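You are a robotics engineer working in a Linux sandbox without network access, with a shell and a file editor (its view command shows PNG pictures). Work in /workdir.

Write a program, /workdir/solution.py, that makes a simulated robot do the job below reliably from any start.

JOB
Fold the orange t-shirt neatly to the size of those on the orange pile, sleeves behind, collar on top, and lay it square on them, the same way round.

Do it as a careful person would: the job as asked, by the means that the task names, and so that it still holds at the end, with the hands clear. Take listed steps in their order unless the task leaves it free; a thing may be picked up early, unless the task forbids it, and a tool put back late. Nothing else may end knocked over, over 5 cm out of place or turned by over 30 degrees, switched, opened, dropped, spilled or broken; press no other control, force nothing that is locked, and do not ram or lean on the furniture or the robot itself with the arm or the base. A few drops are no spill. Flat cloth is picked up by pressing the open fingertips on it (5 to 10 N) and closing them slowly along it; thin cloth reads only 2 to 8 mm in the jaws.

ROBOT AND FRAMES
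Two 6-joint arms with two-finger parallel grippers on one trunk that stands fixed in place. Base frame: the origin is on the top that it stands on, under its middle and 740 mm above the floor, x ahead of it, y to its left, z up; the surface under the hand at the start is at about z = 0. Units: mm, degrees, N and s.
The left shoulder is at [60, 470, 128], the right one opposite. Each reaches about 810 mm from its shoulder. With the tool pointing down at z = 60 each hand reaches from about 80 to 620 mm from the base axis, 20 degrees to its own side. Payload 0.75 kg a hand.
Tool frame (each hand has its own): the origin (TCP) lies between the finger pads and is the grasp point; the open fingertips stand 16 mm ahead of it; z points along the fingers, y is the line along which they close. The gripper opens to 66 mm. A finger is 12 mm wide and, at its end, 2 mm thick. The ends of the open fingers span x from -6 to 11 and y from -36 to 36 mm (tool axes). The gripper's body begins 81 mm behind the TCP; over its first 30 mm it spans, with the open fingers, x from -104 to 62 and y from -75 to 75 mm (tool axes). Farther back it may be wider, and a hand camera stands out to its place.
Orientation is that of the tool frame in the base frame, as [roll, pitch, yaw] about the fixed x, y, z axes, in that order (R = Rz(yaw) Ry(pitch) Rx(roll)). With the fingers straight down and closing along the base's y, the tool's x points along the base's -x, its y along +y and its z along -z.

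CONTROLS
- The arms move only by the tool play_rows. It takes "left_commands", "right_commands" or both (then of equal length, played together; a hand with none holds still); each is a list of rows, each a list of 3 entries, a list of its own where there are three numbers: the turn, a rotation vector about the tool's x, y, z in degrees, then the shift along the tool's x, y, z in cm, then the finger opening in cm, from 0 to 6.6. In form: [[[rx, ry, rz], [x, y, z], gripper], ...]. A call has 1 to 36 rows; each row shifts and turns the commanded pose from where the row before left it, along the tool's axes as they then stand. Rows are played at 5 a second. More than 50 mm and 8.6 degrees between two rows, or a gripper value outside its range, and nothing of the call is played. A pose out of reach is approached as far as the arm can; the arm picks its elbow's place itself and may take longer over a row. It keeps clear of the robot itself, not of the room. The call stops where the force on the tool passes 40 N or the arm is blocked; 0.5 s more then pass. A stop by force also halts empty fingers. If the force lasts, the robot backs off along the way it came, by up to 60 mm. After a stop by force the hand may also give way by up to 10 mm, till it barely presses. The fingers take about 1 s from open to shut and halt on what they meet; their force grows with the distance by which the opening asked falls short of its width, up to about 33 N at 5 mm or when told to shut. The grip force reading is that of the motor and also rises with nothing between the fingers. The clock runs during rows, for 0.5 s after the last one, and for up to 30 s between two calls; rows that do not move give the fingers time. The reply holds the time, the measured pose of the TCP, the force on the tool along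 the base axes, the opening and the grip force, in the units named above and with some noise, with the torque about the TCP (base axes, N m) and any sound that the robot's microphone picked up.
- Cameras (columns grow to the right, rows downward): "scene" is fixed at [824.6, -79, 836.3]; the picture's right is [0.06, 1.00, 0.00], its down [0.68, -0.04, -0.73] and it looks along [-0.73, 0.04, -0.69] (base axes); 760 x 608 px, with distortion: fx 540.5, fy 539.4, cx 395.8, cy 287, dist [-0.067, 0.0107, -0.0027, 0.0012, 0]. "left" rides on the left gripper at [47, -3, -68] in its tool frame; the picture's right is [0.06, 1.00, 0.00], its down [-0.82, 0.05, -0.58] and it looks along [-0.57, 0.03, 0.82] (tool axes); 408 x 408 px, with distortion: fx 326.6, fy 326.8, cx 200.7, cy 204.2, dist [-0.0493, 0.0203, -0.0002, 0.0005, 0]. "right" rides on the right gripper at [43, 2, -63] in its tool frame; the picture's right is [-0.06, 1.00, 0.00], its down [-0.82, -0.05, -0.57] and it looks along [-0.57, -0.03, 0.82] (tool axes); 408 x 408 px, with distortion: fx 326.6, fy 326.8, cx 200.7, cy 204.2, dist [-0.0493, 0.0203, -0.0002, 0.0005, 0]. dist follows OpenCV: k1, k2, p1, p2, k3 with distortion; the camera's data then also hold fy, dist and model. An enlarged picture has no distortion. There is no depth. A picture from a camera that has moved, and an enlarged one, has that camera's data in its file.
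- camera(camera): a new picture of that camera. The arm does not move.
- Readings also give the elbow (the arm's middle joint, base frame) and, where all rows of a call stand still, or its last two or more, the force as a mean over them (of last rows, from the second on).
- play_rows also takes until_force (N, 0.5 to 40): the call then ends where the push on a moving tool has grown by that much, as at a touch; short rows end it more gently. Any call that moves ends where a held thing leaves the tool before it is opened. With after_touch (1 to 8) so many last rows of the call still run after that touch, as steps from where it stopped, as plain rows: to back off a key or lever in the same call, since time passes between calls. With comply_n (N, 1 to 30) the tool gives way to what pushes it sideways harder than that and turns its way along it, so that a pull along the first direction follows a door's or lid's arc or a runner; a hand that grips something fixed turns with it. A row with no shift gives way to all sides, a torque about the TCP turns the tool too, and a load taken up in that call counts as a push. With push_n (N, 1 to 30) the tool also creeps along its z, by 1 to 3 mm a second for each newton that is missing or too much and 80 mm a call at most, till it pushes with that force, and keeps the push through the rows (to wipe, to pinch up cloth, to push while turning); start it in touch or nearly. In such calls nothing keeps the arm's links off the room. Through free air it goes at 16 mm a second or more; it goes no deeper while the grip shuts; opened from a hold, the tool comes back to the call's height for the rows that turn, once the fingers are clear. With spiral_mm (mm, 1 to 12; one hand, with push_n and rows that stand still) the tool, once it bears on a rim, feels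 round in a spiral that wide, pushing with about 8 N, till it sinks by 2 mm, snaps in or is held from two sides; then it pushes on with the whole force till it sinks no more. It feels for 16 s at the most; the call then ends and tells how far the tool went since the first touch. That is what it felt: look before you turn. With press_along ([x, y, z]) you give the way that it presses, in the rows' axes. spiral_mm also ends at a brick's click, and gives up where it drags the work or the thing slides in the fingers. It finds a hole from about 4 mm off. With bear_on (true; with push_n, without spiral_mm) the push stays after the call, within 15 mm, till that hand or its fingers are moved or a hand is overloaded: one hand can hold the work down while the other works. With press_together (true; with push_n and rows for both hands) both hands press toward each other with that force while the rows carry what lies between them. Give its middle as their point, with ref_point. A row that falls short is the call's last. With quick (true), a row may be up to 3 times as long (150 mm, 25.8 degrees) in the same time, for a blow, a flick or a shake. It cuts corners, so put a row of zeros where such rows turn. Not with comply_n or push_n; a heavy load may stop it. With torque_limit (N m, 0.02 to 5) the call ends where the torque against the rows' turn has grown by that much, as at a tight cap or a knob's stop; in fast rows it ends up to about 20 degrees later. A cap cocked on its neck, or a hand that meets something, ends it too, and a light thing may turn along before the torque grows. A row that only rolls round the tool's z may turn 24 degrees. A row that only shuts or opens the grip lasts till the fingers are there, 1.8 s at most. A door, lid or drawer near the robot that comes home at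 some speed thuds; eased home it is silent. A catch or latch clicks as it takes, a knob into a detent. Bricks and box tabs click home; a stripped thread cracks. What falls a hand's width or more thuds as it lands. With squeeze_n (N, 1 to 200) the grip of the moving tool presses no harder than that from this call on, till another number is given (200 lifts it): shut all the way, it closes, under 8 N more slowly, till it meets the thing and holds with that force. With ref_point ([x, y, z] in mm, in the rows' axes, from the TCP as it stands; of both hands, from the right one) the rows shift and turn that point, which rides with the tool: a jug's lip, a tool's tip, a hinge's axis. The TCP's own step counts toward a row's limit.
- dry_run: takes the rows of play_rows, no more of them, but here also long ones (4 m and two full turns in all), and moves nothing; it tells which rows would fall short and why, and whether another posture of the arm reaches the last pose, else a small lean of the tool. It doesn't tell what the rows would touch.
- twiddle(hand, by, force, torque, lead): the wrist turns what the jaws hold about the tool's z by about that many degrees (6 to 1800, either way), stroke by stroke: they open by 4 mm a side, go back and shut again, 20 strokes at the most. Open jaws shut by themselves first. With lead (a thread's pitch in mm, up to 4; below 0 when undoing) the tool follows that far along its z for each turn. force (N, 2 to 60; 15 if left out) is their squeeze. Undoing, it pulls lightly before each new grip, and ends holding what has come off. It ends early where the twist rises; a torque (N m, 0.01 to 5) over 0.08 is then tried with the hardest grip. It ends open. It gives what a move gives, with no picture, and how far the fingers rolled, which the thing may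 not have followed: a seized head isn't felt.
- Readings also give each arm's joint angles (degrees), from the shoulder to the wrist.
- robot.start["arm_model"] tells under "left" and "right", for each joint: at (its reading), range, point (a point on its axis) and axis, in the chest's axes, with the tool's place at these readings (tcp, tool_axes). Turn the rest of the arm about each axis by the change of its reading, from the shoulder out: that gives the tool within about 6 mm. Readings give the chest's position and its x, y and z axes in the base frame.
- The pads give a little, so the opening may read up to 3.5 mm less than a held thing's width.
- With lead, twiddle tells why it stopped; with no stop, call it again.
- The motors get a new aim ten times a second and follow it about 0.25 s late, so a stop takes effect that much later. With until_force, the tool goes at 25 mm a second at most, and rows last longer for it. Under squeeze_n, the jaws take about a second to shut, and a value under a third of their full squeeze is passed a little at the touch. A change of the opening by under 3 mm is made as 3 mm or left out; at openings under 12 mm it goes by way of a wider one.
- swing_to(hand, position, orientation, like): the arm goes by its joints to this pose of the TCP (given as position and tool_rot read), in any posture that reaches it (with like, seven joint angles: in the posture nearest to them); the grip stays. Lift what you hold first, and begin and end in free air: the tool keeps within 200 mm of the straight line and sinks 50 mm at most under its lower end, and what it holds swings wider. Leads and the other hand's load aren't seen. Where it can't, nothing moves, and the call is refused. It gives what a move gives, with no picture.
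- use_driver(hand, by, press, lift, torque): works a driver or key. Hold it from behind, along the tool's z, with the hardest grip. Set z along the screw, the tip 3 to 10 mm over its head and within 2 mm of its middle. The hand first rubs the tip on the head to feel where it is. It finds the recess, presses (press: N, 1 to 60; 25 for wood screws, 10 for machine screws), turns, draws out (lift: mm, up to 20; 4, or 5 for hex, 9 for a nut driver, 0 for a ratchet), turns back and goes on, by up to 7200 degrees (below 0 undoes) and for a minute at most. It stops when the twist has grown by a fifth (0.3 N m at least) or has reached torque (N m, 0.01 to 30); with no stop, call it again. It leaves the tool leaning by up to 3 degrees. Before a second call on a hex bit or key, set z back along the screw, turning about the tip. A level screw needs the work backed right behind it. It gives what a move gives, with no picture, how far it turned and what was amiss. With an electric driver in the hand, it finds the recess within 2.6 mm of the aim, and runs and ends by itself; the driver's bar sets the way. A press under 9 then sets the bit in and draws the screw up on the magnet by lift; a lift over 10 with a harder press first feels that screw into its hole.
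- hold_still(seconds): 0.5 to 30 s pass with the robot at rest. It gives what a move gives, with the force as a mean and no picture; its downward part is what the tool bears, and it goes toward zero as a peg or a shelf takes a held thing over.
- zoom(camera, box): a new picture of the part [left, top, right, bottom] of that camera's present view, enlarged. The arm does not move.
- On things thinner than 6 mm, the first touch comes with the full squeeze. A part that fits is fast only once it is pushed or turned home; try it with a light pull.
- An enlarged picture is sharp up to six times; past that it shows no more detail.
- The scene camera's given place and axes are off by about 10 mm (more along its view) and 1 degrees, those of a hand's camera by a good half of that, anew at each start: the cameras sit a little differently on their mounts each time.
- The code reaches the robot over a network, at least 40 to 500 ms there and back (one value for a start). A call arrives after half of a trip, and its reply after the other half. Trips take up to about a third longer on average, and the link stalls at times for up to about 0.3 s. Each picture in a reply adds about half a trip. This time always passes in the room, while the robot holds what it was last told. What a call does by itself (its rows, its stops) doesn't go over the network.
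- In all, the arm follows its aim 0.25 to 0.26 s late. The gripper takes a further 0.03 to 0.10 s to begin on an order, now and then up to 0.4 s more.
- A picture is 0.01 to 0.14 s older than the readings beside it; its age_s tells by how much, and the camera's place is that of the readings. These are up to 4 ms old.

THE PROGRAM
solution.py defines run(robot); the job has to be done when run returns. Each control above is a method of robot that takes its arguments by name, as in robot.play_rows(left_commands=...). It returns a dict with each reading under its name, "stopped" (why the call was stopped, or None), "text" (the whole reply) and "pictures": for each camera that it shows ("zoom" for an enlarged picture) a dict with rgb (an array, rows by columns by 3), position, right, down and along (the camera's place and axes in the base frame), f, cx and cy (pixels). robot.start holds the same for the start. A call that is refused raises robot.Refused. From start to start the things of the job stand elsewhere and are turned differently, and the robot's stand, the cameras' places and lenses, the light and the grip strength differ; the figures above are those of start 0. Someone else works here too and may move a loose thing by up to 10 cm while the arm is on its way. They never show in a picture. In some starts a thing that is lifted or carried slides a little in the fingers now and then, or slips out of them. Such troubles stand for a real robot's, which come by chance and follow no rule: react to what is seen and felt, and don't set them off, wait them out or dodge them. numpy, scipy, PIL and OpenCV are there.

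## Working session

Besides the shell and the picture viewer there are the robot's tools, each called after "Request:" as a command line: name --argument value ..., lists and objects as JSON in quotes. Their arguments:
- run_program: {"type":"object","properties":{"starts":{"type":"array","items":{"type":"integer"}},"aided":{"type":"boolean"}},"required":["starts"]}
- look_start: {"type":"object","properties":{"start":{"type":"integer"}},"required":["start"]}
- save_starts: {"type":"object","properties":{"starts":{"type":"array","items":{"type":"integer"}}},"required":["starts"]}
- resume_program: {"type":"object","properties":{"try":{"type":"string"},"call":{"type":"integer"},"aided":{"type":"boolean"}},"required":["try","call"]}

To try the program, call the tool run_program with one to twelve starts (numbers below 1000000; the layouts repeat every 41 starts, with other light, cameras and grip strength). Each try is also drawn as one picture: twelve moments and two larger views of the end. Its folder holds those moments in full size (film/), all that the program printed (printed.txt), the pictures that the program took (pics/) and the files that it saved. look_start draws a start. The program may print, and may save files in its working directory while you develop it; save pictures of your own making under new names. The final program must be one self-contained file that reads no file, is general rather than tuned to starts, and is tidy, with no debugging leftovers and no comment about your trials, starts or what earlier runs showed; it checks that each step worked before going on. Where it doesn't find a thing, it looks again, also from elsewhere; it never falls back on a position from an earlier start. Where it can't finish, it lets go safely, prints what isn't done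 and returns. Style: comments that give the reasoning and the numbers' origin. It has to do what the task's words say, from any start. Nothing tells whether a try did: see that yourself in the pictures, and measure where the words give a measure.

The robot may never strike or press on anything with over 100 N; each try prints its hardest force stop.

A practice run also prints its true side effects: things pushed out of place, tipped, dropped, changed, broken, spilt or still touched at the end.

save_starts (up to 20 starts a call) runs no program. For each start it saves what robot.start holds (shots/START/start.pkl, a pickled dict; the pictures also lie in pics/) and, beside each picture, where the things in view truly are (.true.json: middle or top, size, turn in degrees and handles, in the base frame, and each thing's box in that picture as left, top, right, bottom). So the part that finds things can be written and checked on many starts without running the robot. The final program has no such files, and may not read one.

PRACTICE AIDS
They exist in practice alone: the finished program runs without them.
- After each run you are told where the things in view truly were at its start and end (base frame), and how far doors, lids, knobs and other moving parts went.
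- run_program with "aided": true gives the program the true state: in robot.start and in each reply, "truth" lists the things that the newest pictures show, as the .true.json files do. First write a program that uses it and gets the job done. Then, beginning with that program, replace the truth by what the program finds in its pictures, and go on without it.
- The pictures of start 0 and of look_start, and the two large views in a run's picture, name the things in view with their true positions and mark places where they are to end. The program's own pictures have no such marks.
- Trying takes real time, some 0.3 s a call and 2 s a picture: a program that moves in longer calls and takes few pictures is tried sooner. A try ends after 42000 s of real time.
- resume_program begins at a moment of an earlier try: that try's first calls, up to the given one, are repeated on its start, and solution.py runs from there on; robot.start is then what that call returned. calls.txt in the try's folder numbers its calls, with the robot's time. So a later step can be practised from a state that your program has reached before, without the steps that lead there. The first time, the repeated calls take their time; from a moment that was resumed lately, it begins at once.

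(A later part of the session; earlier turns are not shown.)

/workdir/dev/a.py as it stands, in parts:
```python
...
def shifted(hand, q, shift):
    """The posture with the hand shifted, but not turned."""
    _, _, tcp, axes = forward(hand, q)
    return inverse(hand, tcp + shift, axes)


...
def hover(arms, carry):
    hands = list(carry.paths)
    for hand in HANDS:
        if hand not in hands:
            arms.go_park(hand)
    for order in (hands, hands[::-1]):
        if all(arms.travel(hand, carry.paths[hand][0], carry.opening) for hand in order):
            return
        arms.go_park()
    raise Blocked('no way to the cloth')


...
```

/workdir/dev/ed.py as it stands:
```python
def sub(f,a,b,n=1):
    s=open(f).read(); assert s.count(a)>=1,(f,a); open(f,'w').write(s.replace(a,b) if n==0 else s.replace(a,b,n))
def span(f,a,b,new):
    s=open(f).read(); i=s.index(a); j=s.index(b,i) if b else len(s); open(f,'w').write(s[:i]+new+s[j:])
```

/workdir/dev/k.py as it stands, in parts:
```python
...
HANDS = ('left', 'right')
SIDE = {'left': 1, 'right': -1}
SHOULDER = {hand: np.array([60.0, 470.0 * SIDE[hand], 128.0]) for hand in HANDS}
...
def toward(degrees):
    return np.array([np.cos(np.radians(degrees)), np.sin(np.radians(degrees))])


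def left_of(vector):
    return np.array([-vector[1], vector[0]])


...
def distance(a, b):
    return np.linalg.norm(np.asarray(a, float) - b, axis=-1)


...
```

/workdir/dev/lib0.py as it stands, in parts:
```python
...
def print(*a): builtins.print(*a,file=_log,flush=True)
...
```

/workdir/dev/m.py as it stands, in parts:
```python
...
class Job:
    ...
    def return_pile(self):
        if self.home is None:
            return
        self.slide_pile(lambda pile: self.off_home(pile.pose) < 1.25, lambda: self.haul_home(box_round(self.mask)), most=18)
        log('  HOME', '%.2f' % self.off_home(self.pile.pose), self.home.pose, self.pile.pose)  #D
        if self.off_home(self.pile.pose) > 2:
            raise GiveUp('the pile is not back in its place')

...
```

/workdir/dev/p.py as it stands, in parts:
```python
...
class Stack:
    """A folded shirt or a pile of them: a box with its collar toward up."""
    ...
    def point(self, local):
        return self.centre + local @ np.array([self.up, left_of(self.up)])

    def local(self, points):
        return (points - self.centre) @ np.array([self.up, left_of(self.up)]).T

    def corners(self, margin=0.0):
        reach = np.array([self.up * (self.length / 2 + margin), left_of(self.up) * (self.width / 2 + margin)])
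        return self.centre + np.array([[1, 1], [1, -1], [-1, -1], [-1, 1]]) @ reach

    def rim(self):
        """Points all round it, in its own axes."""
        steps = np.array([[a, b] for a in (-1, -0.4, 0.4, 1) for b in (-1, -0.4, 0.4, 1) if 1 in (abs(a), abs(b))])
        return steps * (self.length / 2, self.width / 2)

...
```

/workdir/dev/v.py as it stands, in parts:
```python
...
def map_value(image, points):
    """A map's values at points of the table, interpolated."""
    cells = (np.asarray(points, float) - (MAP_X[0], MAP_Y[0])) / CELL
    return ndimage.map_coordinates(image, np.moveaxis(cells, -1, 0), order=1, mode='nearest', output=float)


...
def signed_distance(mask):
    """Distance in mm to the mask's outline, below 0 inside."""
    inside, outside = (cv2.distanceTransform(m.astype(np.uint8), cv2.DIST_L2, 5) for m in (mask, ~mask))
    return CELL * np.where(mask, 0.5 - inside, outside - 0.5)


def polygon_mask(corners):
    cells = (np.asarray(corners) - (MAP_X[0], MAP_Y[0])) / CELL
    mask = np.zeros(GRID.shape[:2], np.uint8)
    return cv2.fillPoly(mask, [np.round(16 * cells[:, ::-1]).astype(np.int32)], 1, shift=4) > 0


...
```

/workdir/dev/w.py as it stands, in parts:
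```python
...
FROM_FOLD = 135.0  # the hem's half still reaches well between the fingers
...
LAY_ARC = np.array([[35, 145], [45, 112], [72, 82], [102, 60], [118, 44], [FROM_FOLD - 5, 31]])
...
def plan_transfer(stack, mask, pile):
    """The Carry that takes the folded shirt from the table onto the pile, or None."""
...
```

View /tmp/a.png

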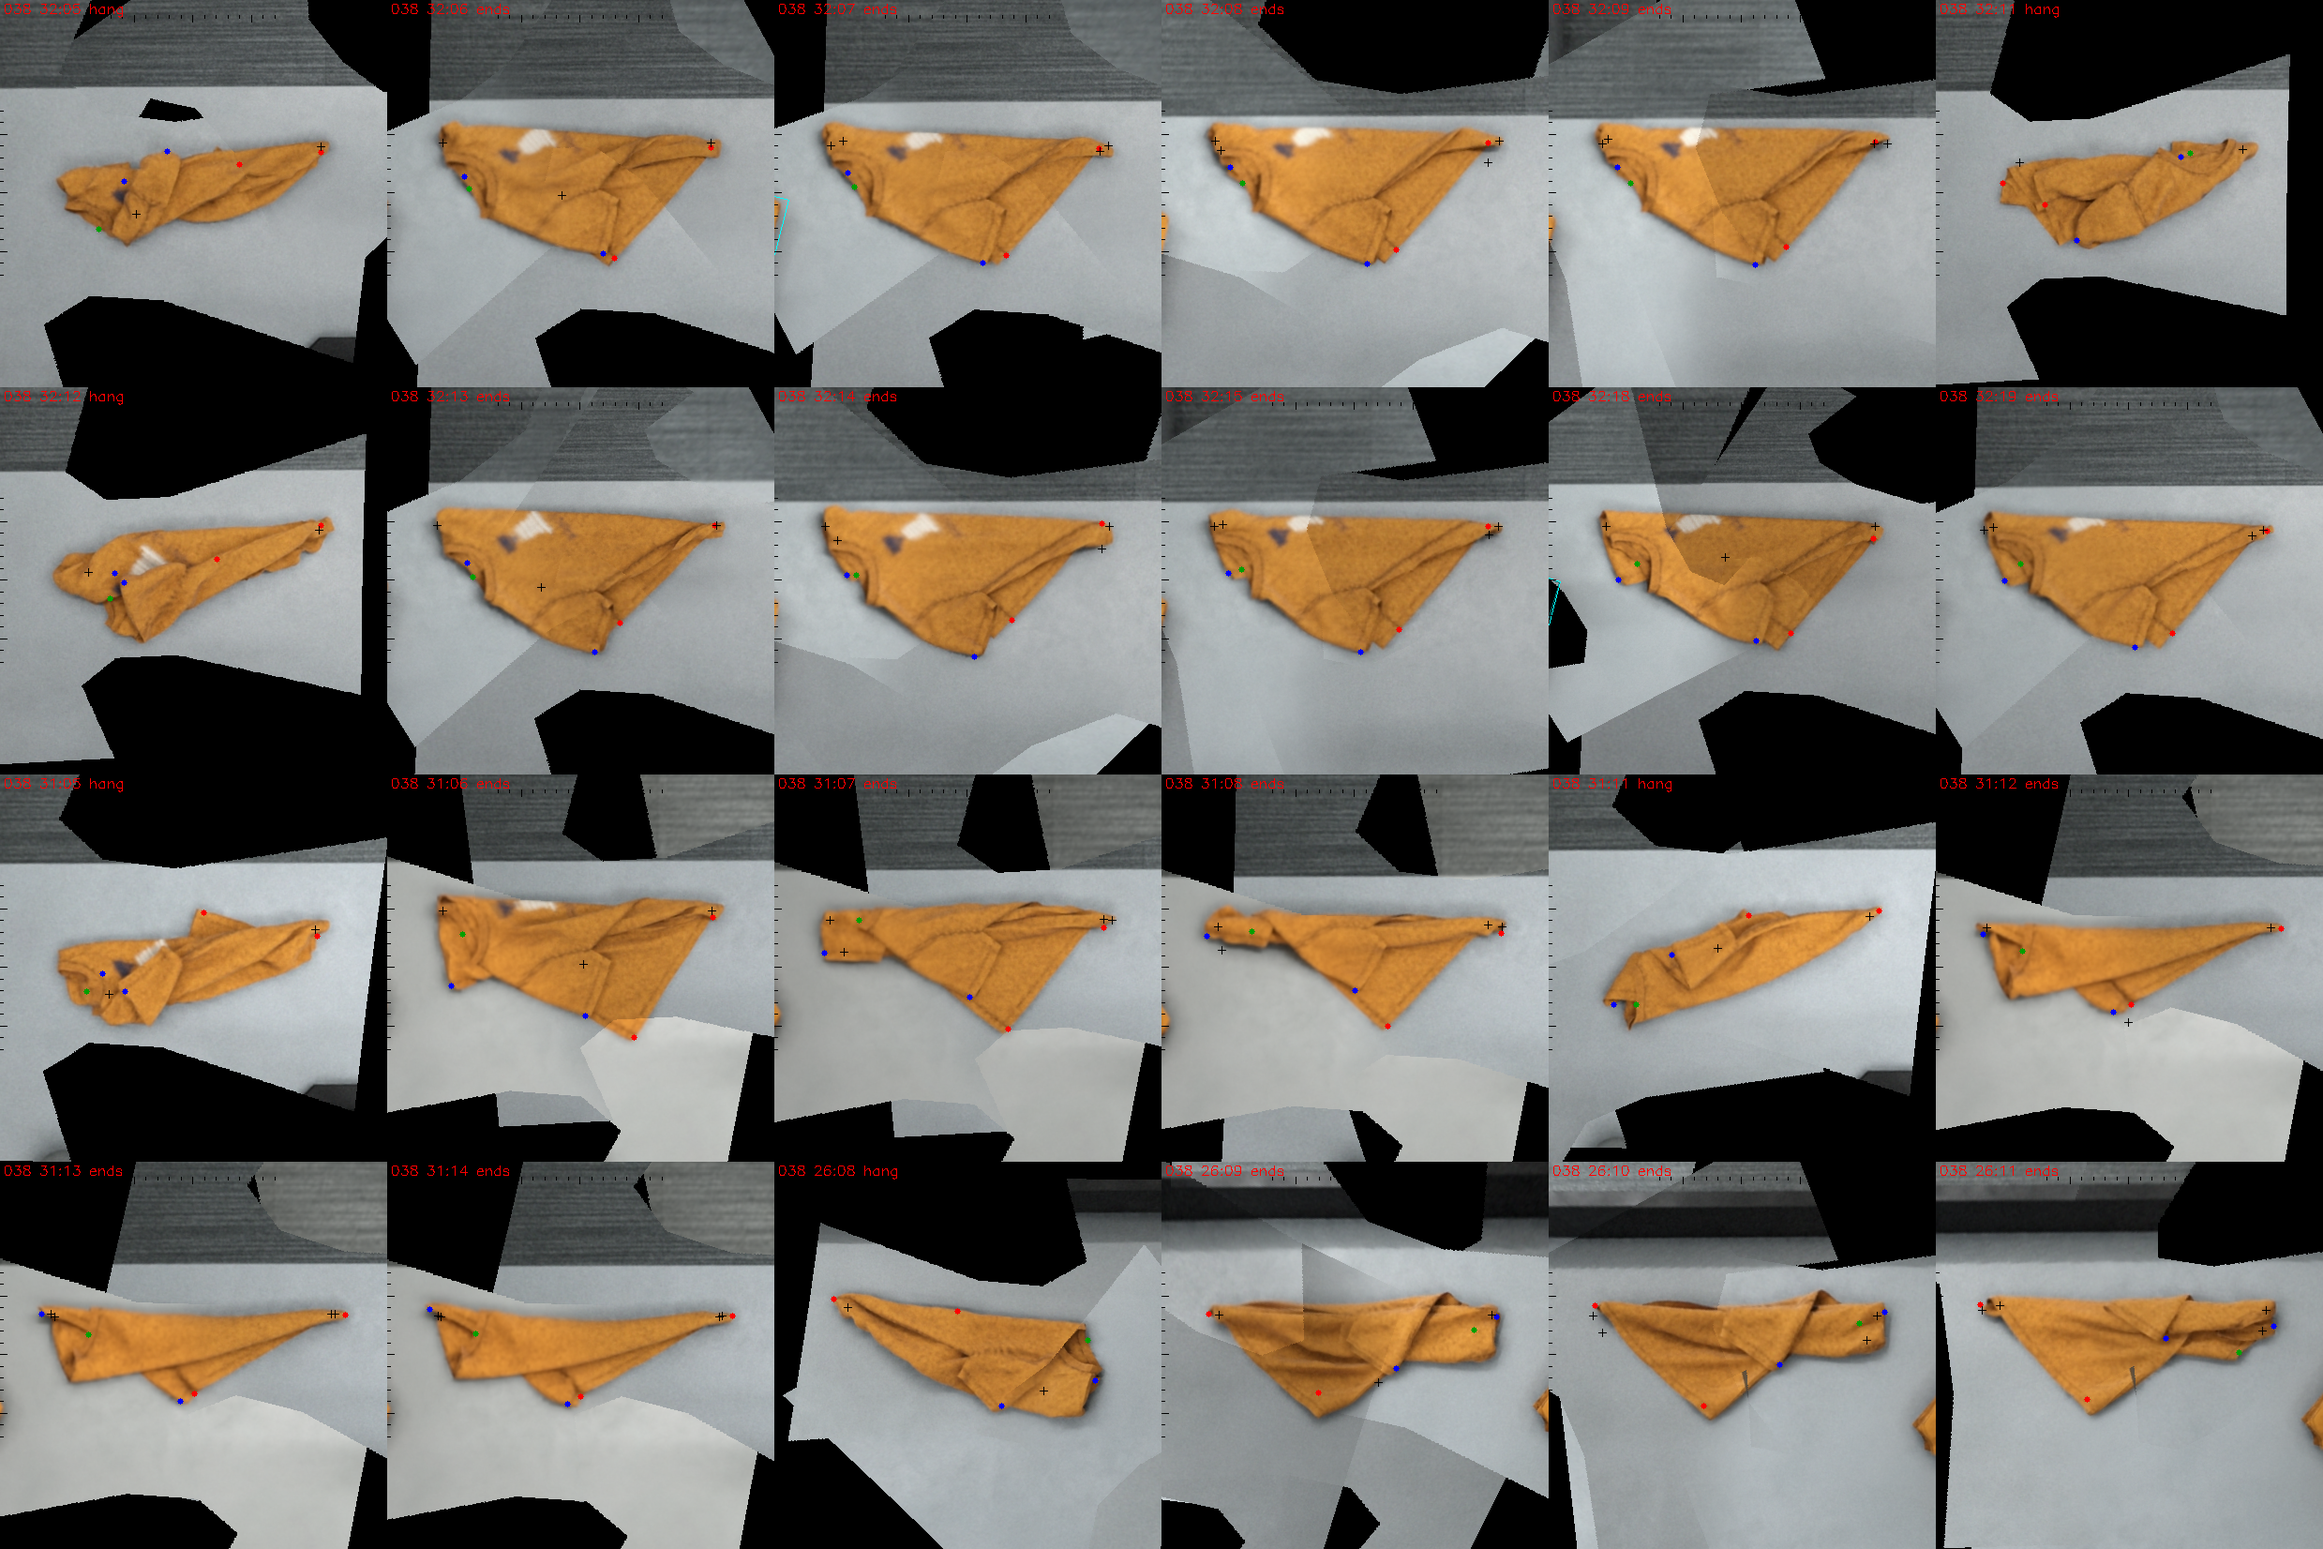

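```bash
cd /workdir/dev; cat v.py y.py; cat t17.py t16.py
```

```text
# ---------------------------------------------------------------------------
# Pictures and the map of the table
# ---------------------------------------------------------------------------

CELL = 2.0                     # mm a map cell
MAP_X, MAP_Y = (-200.0, 780.0), (-720.0, 720.0)
CLOTH_Z = 3.0                  # height of cloth that lies flat
# What the left of the open fingers may hide in a hand's picture, in focal lengths from its middle.
FINGER_SHADOW = np.array([[-0.7, -0.19], [-0.35, -0.32], [-0.26, -0.2], [-0.26, 0.0], [-0.44, 0.7], [-0.7, 0.7]])


def plane_grid(x_range, y_range, cell):
    return np.stack(np.meshgrid(np.arange(*x_range, cell), np.arange(*y_range, cell), indexing='ij'), -1)


GRID = plane_grid(MAP_X, MAP_Y, CELL).astype(np.float32)


def lifted(points, z):
    points = np.asarray(points)
    return np.concatenate([points, np.full(points.shape[:-1] + (1,), z, points.dtype)], -1)


def map_value(image, points):
    """A map's values at points of the table, interpolated."""
    cells = (np.asarray(points, float) - (MAP_X[0], MAP_Y[0])) / CELL
    return ndimage.map_coordinates(image, np.moveaxis(cells, -1, 0), order=1, mode='nearest', output=float)


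def disc(mm):
    size = 2 * int(round(mm / CELL)) + 1
    return cv2.getStructuringElement(cv2.MORPH_ELLIPSE, (size, size))


def grown(mask, mm):
    change = cv2.dilate if mm > 0 else cv2.erode
    return change(mask.astype(np.uint8), disc(abs(mm))) > 0


def signed_distance(mask):
    """Distance in mm to the mask's outline, below 0 inside."""
    inside, outside = (cv2.distanceTransform(m.astype(np.uint8), cv2.DIST_L2, 5) for m in (mask, ~mask))
    return CELL * np.where(mask, 0.5 - inside, outside - 0.5)


def polygon_mask(corners):
    cells = (np.asarray(corners) - (MAP_X[0], MAP_Y[0])) / CELL
    mask = np.zeros(GRID.shape[:2], np.uint8)
    return cv2.fillPoly(mask, [np.round(16 * cells[:, ::-1]).astype(np.int32)], 1, shift=4) > 0


def outline(mask):
    """The points of a mask's outline, in order."""
    contours, _ = cv2.findContours(mask.astype(np.uint8), cv2.RETR_EXTERNAL, cv2.CHAIN_APPROX_NONE)
    cells = max(contours, key=len)[:, 0]
    return GRID[cells[:, 1], cells[:, 0]].astype(float)


def area(mask):
    return float(mask.sum()) * CELL**2


def is_orange(rgb):
    """By the ratios of the colours, so that neither light nor shade matters. Overexposed, it turns yellow."""
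    red, green, blue = np.moveaxis(cv2.GaussianBlur(rgb, (0, 0), 0.8).astype(np.float32), -1, 0)
    return (red - blue > 0.25 * (red + blue) + 5) & (green > 0.4 * red) & (green < np.where(red > 235, 256, 0.88 * red))


def behind_fingers(x, y):
    """Whether the open fingers may hide the direction (x, y, 1) of a hand's camera."""
    edge = np.interp(y, FINGER_SHADOW[1:5, 1], FINGER_SHADOW[1:5, 0])
    top = np.interp(-np.abs(x), FINGER_SHADOW[:2, 0], FINGER_SHADOW[:2, 1])
    return (-np.abs(x) < edge) & (y > top)


class View:
    """A picture with its camera's place, which calibration may correct."""

    def __init__(self, picture, camera, readings):
        self.rgb, self.camera, self.readings = picture['rgb'], camera, readings
        self.focal = np.array([picture['f'], picture.get('fy', picture['f'])])
        self.middle = np.array([picture['cx'], picture['cy']])
        self.bend = np.array(picture.get('dist', np.zeros(5)), float)
        self.given_position = np.array(picture['position'], float)
        self.given_axes = np.array([picture['right'], picture['down'], picture['along']], float).T
        self.position, self.axes = self.given_position, self.given_axes
        self.joints = dict(readings)

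    def corrected(self, errors):
        """The camera's place for its errors: six joint offsets, a turn and a shift on the mount."""
        slip = Rotation.from_rotvec(errors[6:9], degrees=True).as_matrix()
        if self.camera not in HANDS:
            return self.given_position + self.given_axes @ errors[9:], self.given_axes @ slip
        _, _, tcp, axes = forward(self.camera, self.readings[self.camera] + np.array([np.zeros(6), errors[:6]]))
        change = axes[1] @ axes[0].T
        position = tcp[1] + change @ (self.given_position + self.given_axes @ errors[9:] - tcp[0])
        return position, change @ self.given_axes @ slip

    def correct(self, errors):
        self.position, self.axes = self.corrected(errors[self.camera])
        self.joints = {hand: self.readings[hand] + errors[hand][:6] for hand in HANDS}
        return self

    def pixels(self, points):
        """Where points of the room show; far off the picture for those that cannot show."""
        local = (points - self.position.astype(points.dtype)) @ self.axes.astype(points.dtype)
        depth = np.maximum(local[..., 2], 1)
        x, y = local[..., 0] / depth, local[..., 1] / depth
        k1, k2, p1, p2 = map(float, self.bend[:4])
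        r2 = np.minimum(x * x + y * y, 4)
        scale = 1 + k1 * r2 + k2 * r2 * r2
        bent = np.stack([x * scale + 2 * p1 * x * y + p2 * (r2 + 2 * x * x),
                         y * scale + p1 * (r2 + 2 * y * y) + 2 * p2 * x * y], -1)
        return np.where((r2 < 1.5)[..., None], bent * self.focal + self.middle, -1e4).astype(np.float32)

    def sample(self, image, points):
        at = self.pixels(points)
        return cv2.remap(image, at[..., 0], at[..., 1], cv2.INTER_LINEAR)

    def unhidden(self):
        """1 for the pixels that the robot does not cover, else 0."""
        rows, columns = self.rgb.shape[:2]
        clear = np.zeros((rows, columns), np.uint8)
        clear[2:-2, 2:-2] = 1
        if self.camera in HANDS:
            x, y = np.moveaxis((plane_grid((0, columns), (0, rows), 1) - self.middle) / self.focal, -1, 0)
            clear[behind_fingers(x, y).T] = 0
        parts = [([0, 0, z], POLE_RADIUS - 6) for z in range(90, 560, 12)]
        parts += [([0, 0, z], POLE_FOOT_RADIUS - 8) for z in (30, 60)] + [([0, 0, 620], POLE_HEAD[1])]
        for hand in HANDS:
            elbow = forward(hand, self.joints[hand])[0]
            parts += [(point, ARM_BALL) for point in between(SHOULDER[hand], elbow)]
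            parts += [(SHOULDER[hand] - [0, 0, down], 70) for down in (0, 70)]
            if hand != self.camera:
                parts += zip(balls(hand, self.joints[hand]), BALL_RADII + 8)
                parts.append((fingertip(hand, self.joints[hand]), 42))
        for centre, radius in parts:
            centre = np.array(centre, float)
            depth = (centre - self.position) @ self.axes[:, 2]
            at = self.pixels(centre)
            if depth > radius and at[0] > -1e3:
                cv2.circle(clear, (int(at[0]), int(at[1])), int(self.focal[0] * radius / depth), 0, -1)
        return clear


class TableMap:
    """The views laid onto a level plane and averaged; steep and near views count most."""

    def __init__(self, views=(), z=CLOTH_Z, pile=None):
        self.z, self.pile, self.views = z, pile, []
        self.weight = np.zeros(GRID.shape[:2], np.float32)
        self.sums = np.zeros(GRID.shape[:2] + (4,), np.float32)
        for view in views:
            self.add(view)

    def add(self, view):
        points = lifted(GRID, self.z)
        clear = view.unhidden()
        if self.pile is not None:
            box = view.pixels(self.pile.box(margin=3))
            if box.min() > -1e3:
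                cv2.fillConvexPoly(clear, cv2.convexHull(box.astype(np.int32)), 0)
        reach = distance(points, view.position).astype(np.float32)
        weight = (view.sample(clear.astype(np.float32), points) > 0.99) * (
            (view.position[2] - self.z) / reach)**8 * (400 / reach)**2
        layers = np.dstack([view.rgb, is_orange(view.rgb)]).astype(np.float32)
        self.weight += weight
        self.sums += weight[..., None] * view.sample(layers, points)
        self.views.append(view)

    @property
    def known(self):
        return self.weight > 0.01

    @property
    def well_seen(self):
        """Seen from less than about 40 degrees off the vertical."""
        return self.weight > 0.06

    @property
    def colour(self):
        return self.sums[..., :3] / np.maximum(self.weight, 1e-9)[..., None]

    @property
    def orange(self):
        return self.known & (self.sums[..., 3] > 0.5 * self.weight)

    def far_edge(self):
        """The x at which the light table top ends, at the dark floor or at a dark back rail;
        where neither shows, it goes on as far as the arms reach."""
        grey = np.where(self.known & ~grown(self.orange, 25), self.colour.mean(-1), np.nan)
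        grey = grey[:, np.abs(GRID[0, :, 1]) < 340]
        step = int(16 / CELL)
        ratios = grey[step:] / grey[:-step]
        seen = np.isfinite(ratios).sum(1)
        drops = ((ratios < 0.82).sum(1) > 0.5 * seen) & (seen > 30) & (GRID[step:, 0, 0] > 160)
        return float(GRID[step:, 0, 0][drops][0]) if drops.any() else 700.0


# ---------------------------------------------------------------------------
# Looking
# ---------------------------------------------------------------------------

class Outlooks:
    """Many postures in which a hand's camera looks down at the table."""

    def __init__(self, hand, arms, picture):
        tcp, axes = arms.read_pose(hand)
        view = View(picture, hand, {})
        mount, mount_axes = (view.position - tcp) @ axes, axes.T @ view.axes
        x, y, z, bearing, slant, roll = np.random.default_rng(0).uniform(
            (40, -200, 270, 0, 0, 0), (680, 480, 600, 360, 42, 360), (24000, 6)).T
        places = np.c_[x, SIDE[hand] * y, z]
        camera_axes = turn(2, bearing) @ turn(1, 180 - slant) @ turn(2, roll)
        tool = camera_axes @ mount_axes.T
        q = inverse(hand, places - tool @ mount, tool)
        good = np.nonzero((q[:, 2] > 34) & (q[:, 4] > 22) & (np.abs(q[:, 3]) < 85) & (np.abs(q[:, 5]) < 150))[0]
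        good = good[allowed(hand, q[good]) & (fingertip(hand, q[good])[:, 2] > 180)]
        self.joints, self.places, self.axes = q[good], places[good], camera_axes[good]

    def quality(self, points):
        """How well each posture shows each point: 0 where hidden, up to 1 from straight above."""
        rays = points - self.places[:, None]
        x, y, depth = np.moveaxis(rays @ self.axes, -1, 0)
        x, y = x / np.maximum(depth, 1), y / np.maximum(depth, 1)
        # The picture spans 0.62 focal lengths to each side; the rest is left for the pose's errors.
        shown = (np.maximum(np.abs(x), np.abs(y)) < 0.56) & ~behind_fingers(1.15 * x, y + 0.04)
        return shown * (-unit(rays)[..., 2])**2


class Eyes:
    def __init__(self, robot, arms):
        self.robot, self.arms = robot, arms
        self.errors = {camera: np.zeros(12) for camera in CAMERAS}
        self.outlooks = {hand: Outlooks(hand, arms, robot.start['pictures'][hand]) for hand in HANDS}

    def take(self, camera):
        readings = {hand: self.arms.read_joints(hand) for hand in HANDS}
        return View(self.robot.camera(camera=camera)['pictures'][camera], camera, readings).correct(self.errors)

    def take_from(self, hand, q):
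        """A picture from this posture, or None if the arm cannot get there."""
        if self.arms.route(hand, q) is None:
            self.arms.go_park(other(hand))
        with suppress(Blocked):
            if self.arms.travel(hand, q):
                # The picture is up to 0.14 s older than the camera's place, so the arm has to be at rest.
                self.arms.play([({hand: q}, None, ROW_MM)])
                return self.take(hand)
        return None

    def ranked_outlooks(self, points):
        """(score, hand, posture), best first; a short way there counts a little."""
        points = points[::1 + len(points) // 120]
        found = []
        for hand in HANDS:
            outlooks = self.outlooks[hand]
            shown = outlooks.quality(points).mean(1)
            scores = shown * (1 - np.abs(outlooks.joints - self.arms.aim(hand)).max(1) / 1500)
            found += [(scores[i], hand, outlooks.joints[i]) for i in np.argsort(-scores)[:6] if shown[i] > 0]
        return sorted(found, key=lambda entry: -entry[0])

    def view_of(self, points):
        """A new picture that shows as much of these points as one picture can, or None."""
        for _, hand, q in self.ranked_outlooks(points):
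            if view := self.take_from(hand, q):
                return view
        return None

    def fill(self, table, wanted, most):
        """Adds views to the map until the cells that wanted(table) asks for are seen well."""
        for _ in range(most):
            missing = grown(wanted(table) & ~table.well_seen, -4)
            if area(missing) < 200:
                break
            view = self.view_of(lifted(GRID[missing], table.z))
            if view is None:
                break
            table.add(view)
            if area(missing & table.well_seen) < 0.1 * area(missing):
                break
        return table

    def varied_views(self, hand, centres, count, seed):
        """Views of the cloth from postures as unlike each other as can be, which tells the errors apart."""
        outlooks = self.outlooks[hand]
        ring = np.array([70 * toward(angle) for angle in range(0, 360, 45)])
        shown = [(outlooks.quality(lifted(centre + ring, FEATURE_Z)) > 0.45).all(1)
                 & (distance(outlooks.places, lifted(centre, FEATURE_Z)) < 520) for centre in centres]
        candidates = outlooks.joints[np.any(shown, 0)]
        if not len(candidates):
            return []
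        scaled = candidates / (candidates.std(0) + 5)
        chosen = [seed % len(candidates)]
        while len(chosen) < count:
            chosen.append(int(np.argmax(distance(scaled[:, None], scaled[chosen]).min(1))))
        views = []
        while chosen:
            nearest = min(chosen, key=lambda i: np.abs(candidates[i] - self.arms.aim(hand)).max())
            chosen.remove(nearest)
            views.append(self.take_from(hand, candidates[nearest]))
        self.arms.go_park(hand)
        return [view for view in views if view]


def other(hand):
    return HANDS[hand == 'left']
import os
os.environ['MODS']='k.py v.py c.py y.py p.py s.py a.py g.py f.py u.py w.py m.py'
exec(open('/workdir/dev/d.py').read())
from multiprocessing import Pool
def one(a):
    fx,x=a
    st=Stack(np.array([fx-112.,0]),toward(180),186,224,36); m=polygon_mask(st.corners()); out=[]
    for y in (0,40,80,120,160,200,240):
        r=''
        for d in (-40,-30,-20,-10,0,10,20):
            p=Stack(np.array([x,y*1.]),toward(180+d),180,224,42)
            r+=str(sum(plan_pats(p,a) is not None for a in PATS_AT)) if plan_transfer(st,m,p) else '.'
        out.append(r)
    return '%s %s'%(a,' '.join(out))
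print('\n'.join(Pool(2).map(one,[(fx,x) for fx in (310,) for x in (330,360,390,415,430,445,460,475,490,505,520)])))
# offline pile logistics on all layouts, with push errors
import os,json
os.environ['MODS']='k.py v.py c.py y.py p.py s.py a.py g.py f.py u.py w.py m.py'
exec(open('/workdir/dev/d.py').read())
exec(open('/workdir/dev/layouts.py').read())
from multiprocessing import Pool
FX=.39 if len(sys.argv)>7 or len(sys.argv)==1 else .75
def one(s):
    global push
    push_reach.cache_clear(); FREE_Y[:]=[-620,620]; rng=np.random.default_rng(s)
    class F: start=pickle.load(open(f'/workdir/shots/{s}/start.pkl','rb'))
    job=Job.__new__(Job); job.arms=Arms(F); job.home=None; job.far_edge=EDGES[s]
    x,y,a=PILES[s]; job.set_pile(Stack(np.array([x,y],float),toward(a+90.),184,226,42.)); job.home=job.pile
    T=json.load(open(f'/workdir/shots/{s}/pics/000_scene.true.json'))['things']
    heap=[t for t in T if 'neck' in t][0]; job.mask=grown(hull_of(np.array(heap['corners'])[:,:2]),12); heapmask=job.mask
    im=np.full(GRID.shape[:2]+(3,),255,np.uint8); im[TO_ROBOT<0]=0; im[job.room.to_edge<0]=200; im[job.mask]=(255,200,150); im=show(im)
    trail=[]; col=[(0,160,0)]
    def fake_push(arms,c):
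        (h,w),=c.ways.items(); cv2.polylines(im,[np.int32(px(w[:,:2]))],False,col[0],3); trail.append(h[0])
    push=fake_push
    def measure(e):
        d=distance(e.centre,job.pile.centre)
        job.set_pile(e.at(e.pose+rng.normal(size=3)*np.array([1,1,.3])*(3+d*.05)*(d>0)))
        cv2.polylines(im,[np.int32(px(job.pile.corners()))],True,col[0],1)
    job.measure_pile=measure; t=time.time()
    cv2.polylines(im,[np.int32(px(job.pile.corners()))],True,(0,0,0),3)
    job.make_room(); trail.append('|')
    job.mask=hull_of(np.array([[200,-330],[200,200],[350,200],[350,-330]])*[1,np.sign(y)]); job.make_room(); trail.append('|')
    st=folded_at(fold_place(job.room),job.pile); st.top=36; st.length=233; job.mask=polygon_mask(st.corners())
    cv2.polylines(im,[np.int32(px(st.corners()))],True,(255,120,0),2); col[0]=(0,0,255)
    planned=lambda pile: plan_transfer(st,job.mask,pile)
    ok=job.slide_pile(planned, partial(job.haul_to, st), 14); trail.append('|' if ok else 'X')
    stop=job.pile.pose.round()
    job.mask=np.zeros_like(job.mask); job.pile=job.pile.at(job.pile.pose); job.pile.top=78; col[0]=(255,0,0)
    trail.append('' if job.return_pile() else 'X')
    txt='%d %s'%(s,''.join(trail)); import resource; print(txt,stop,resource.getrusage(0).ru_maxrss//1024,'MB','%.0fs'%(time.time()-t),flush=True)
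    im=cv2.resize(im[40:460,20:700],None,fx=FX,fy=FX,interpolation=cv2.INTER_AREA); cv2.putText(im,txt,(3,12),0,.45,(200,0,200),1)
    return im
save('/tmp/a.png',tile(Pool(2).map(one,[int(a) for a in sys.argv[1:]] or list(PILES),1),6 if FX<.5 else 3))
```

```bash
cd /workdir/dev; cat > t17.py <<'E'
import os
os.environ['MODS']='k.py v.py c.py y.py p.py s.py a.py g.py f.py u.py w.py m.py'
exec(open('/workdir/dev/d.py').read())
from multiprocessing import Pool
def one(a):
    fx,x=a
    st=Stack(np.array([fx-112.,0]),toward(180),186,224,36); m=polygon_mask(st.corners()); out=[]; sd=signed_distance(m)
    for y in range(160,301,20):
        r=''
        for d in (-50,-40,-30,-20,-10,0,10):
            p=Stack(np.array([x,y*1.]),toward(180+d),180,224,42)
            if map_value(sd,p.point(p.rim())).min()<6 or map_value(signed_distance(polygon_mask(p.corners())),st.corners()).min()<6: r+='#'; continue
            c=plan_transfer(st,m,p)
            r+=str(min(9,int(min(c.paths[h][:,2].min() for h in HANDS)//10))) if c else '.'
        out.append(r)
    return '%s %s'%(a,' '.join(out))
print('          ',' '.join('y=%d  '%y for y in range(160,301,20)))
print('\n'.join(Pool(2).map(one,[(fx,x) for fx in (310,) for x in range(300,441,15)])))
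E
time OMP_NUM_THREADS=1 python t17.py
```

```text
           y=160   y=180   y=200   y=220   y=240   y=260   y=280   y=300  
(310, 300) ####### ####### ####..# ##..... #...... ....... 3...... .33....
(310, 315) ####### ####### ###...# #...... ....... 4...... 33..... .33....
(310, 330) ####### ####### ##...4# .....43 3....3. 34...3. 33..... .33....
(310, 345) ####### ####### #6.653# 5.6.43. 4..443. 34.43.. 333.3.. .333...
(310, 360) ####### #566### 456544# 455533. 455433. 33433.. 33333.. .333...
(310, 375) ####### 3466### 446544# 455443. 34433.. 34333.. 3333... .33....
(310, 390) 345#### 34554## 445533# 44543.. 34443.. 3333... .333... ..3....
(310, 405) 344#### 33454## 445443# 34433.. 34343.. 3333... .332... .......
(310, 420) 3345##. 44343#. 34433.. 34443.. 3333... 3333... .32.... .......
(310, 435) .434#3. 34443.. 34443.. 33333.. 3333... 3332... ....... .......
real	0m5.354s
user	0m7.736s
sys	0m0.103s
```

```bash
cd /workdir/dev; cat > t23.py <<'E'
import os
os.environ['MODS']='k.py v.py c.py y.py p.py s.py a.py g.py f.py u.py w.py m.py'
exec(open('/workdir/dev/d.py').read())
from multiprocessing import Pool
st=Stack(np.array([198.,0]),toward(180),186,224,36); m=polygon_mask(st.corners())
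def one(i):
    r=np.random.default_rng(i); pose=r.uniform((320,0,125),(520,290,215)); p=Stack(pose[:2],toward(pose[2]),180,224,42)
    behind=FROM_FOLD-st.length/2-st.local(p.corners())[:,0].max()
    g=p.point(np.array([LAY_ARC[0,0]-112,0])); span=max(distance(g-SIDE[h]*230*left_of(p.up),SHOULDER[h][:2]) for h in HANDS)
    c=plan_transfer(st,m,p)
    return *pose,behind,span,(min(c.paths[h][:,2].min() for h in HANDS) if c else 0),(c.strain if c else 9)
R=np.array(Pool(2).map(one,range(2500))); R=R[R[:,3]>42]
for lo in range(430,640,15):
    k=R[(R[:,4]>=lo)&(R[:,4]<lo+15)]
    print(lo,' '.join('%3d/%3d'%((q[:,5]>0).sum(),len(q)) for a in range(125,215,15) for q in [k[(k[:,2]>=a)&(k[:,2]<a+15)]]),'strain %.3f'%np.median(k[k[:,5]>0,6]) if (k[:,5]>0).any() else '')
for pose in ([463,0,180],[463,100,169],[440,130,180],[365,225,155],[345,215,175]):
    p=Stack(np.array(pose[:2],float),toward(pose[2]),180,224,42); g=p.point(np.array([LAY_ARC[0,0]-112,0])); print(pose,max(distance(g-SIDE[h]*230*left_of(p.up),SHOULDER[h][:2]) for h in HANDS))
E
time OMP_NUM_THREADS=1 python t23.py
```

```text
430   0/  0   0/  0   0/  0   2/  2   0/  0   0/  0 strain 0.089
445   0/  0   0/  0   4/  4   7/  7   0/  0   0/  0 strain 0.089
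460   0/  0   0/  0   4/  4  13/ 13   1/  1   0/  0 strain 0.089
475   0/  0   0/  0  12/ 12  13/ 13   1/  1   0/  0 strain 0.089
490   0/  0   3/  3  12/ 12  18/ 18   1/  1   0/  0 strain 0.089
505   0/  0   5/  5  22/ 22  19/ 19   4/  4   0/  0 strain 0.089
520   0/  0  13/ 13  25/ 25  21/ 21   8/  8   0/  0 strain 0.089
535   2/  2  25/ 26  32/ 32  30/ 30   9/  9   1/  1 strain 0.089
550  17/ 17  31/ 31  36/ 36  41/ 41  14/ 14   1/  1 strain 0.089
565  30/ 30  33/ 36  31/ 31  26/ 26  13/ 13   1/  1 strain 0.093
580  27/ 31  43/ 45  37/ 37  33/ 33  26/ 26   6/  6 strain 0.091
595  23/ 29  25/ 30  44/ 44  37/ 37  23/ 23   9/ 10 strain 0.093
610  19/ 27  15/ 24  13/ 28  10/ 24  24/ 28  11/ 11 strain 0.094
625  25/ 35  22/ 36   9/ 26   0/ 27   5/ 29   7/ 17 strain 0.118
[463, 0, 180] 536.6563145999495
[463, 100, 169] 546.1055463514319
[440, 130, 180] 588.0042516853089
[365, 225, 155] 532.1423705787458
[345, 215, 175] 564.3410837019304
real	0m16.325s
user	0m30.283s
sys	0m0.135s
```

```bash
cd /workdir/dev; python - <<'E'
from ed import *
sub('k.py',"""        round_pole = [shifted(hand, q, [130, 110 * SIDE[hand], 70]) for q in (start, goal)]
""","")
sub('k.py',"[round_pole[0], goal], [round_pole[1], goal], ","")
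sub('a.py',"for order in (hands, hands[::-1]):","for order in (hands, hands[::-1], hands):")
sub('t16.py',"job.mask=np.zeros_like(job.mask);","job.mask=None;")
sub('t16.py',"trail.append('' if job.return_pile() else 'X')","""try: job.return_pile()
    except GiveUp: trail.append('X')""")
E
time OMP_NUM_THREADS=1 timeout 560 python t16.py 8 14 22 30 1 0
```

```text
8 ||ll|ll [345. 200. 175.] 163 MB 7s
14 ll||l|llll [345. 230. 180.] 163 MB 11s
22 llll||ll|lrr [356. 201. 168.] 175 MB 10s
30 ll||l|lll [330. 238. 178.] 181 MB 10s
1 ||ll|l [335. 253. 176.] 187 MB 8s
0 rrrr||rrr|rrlrr [ 351. -210. -176.] 197 MB 16s
real	0m37.308s
user	0m59.527s
sys	0m0.559s
```

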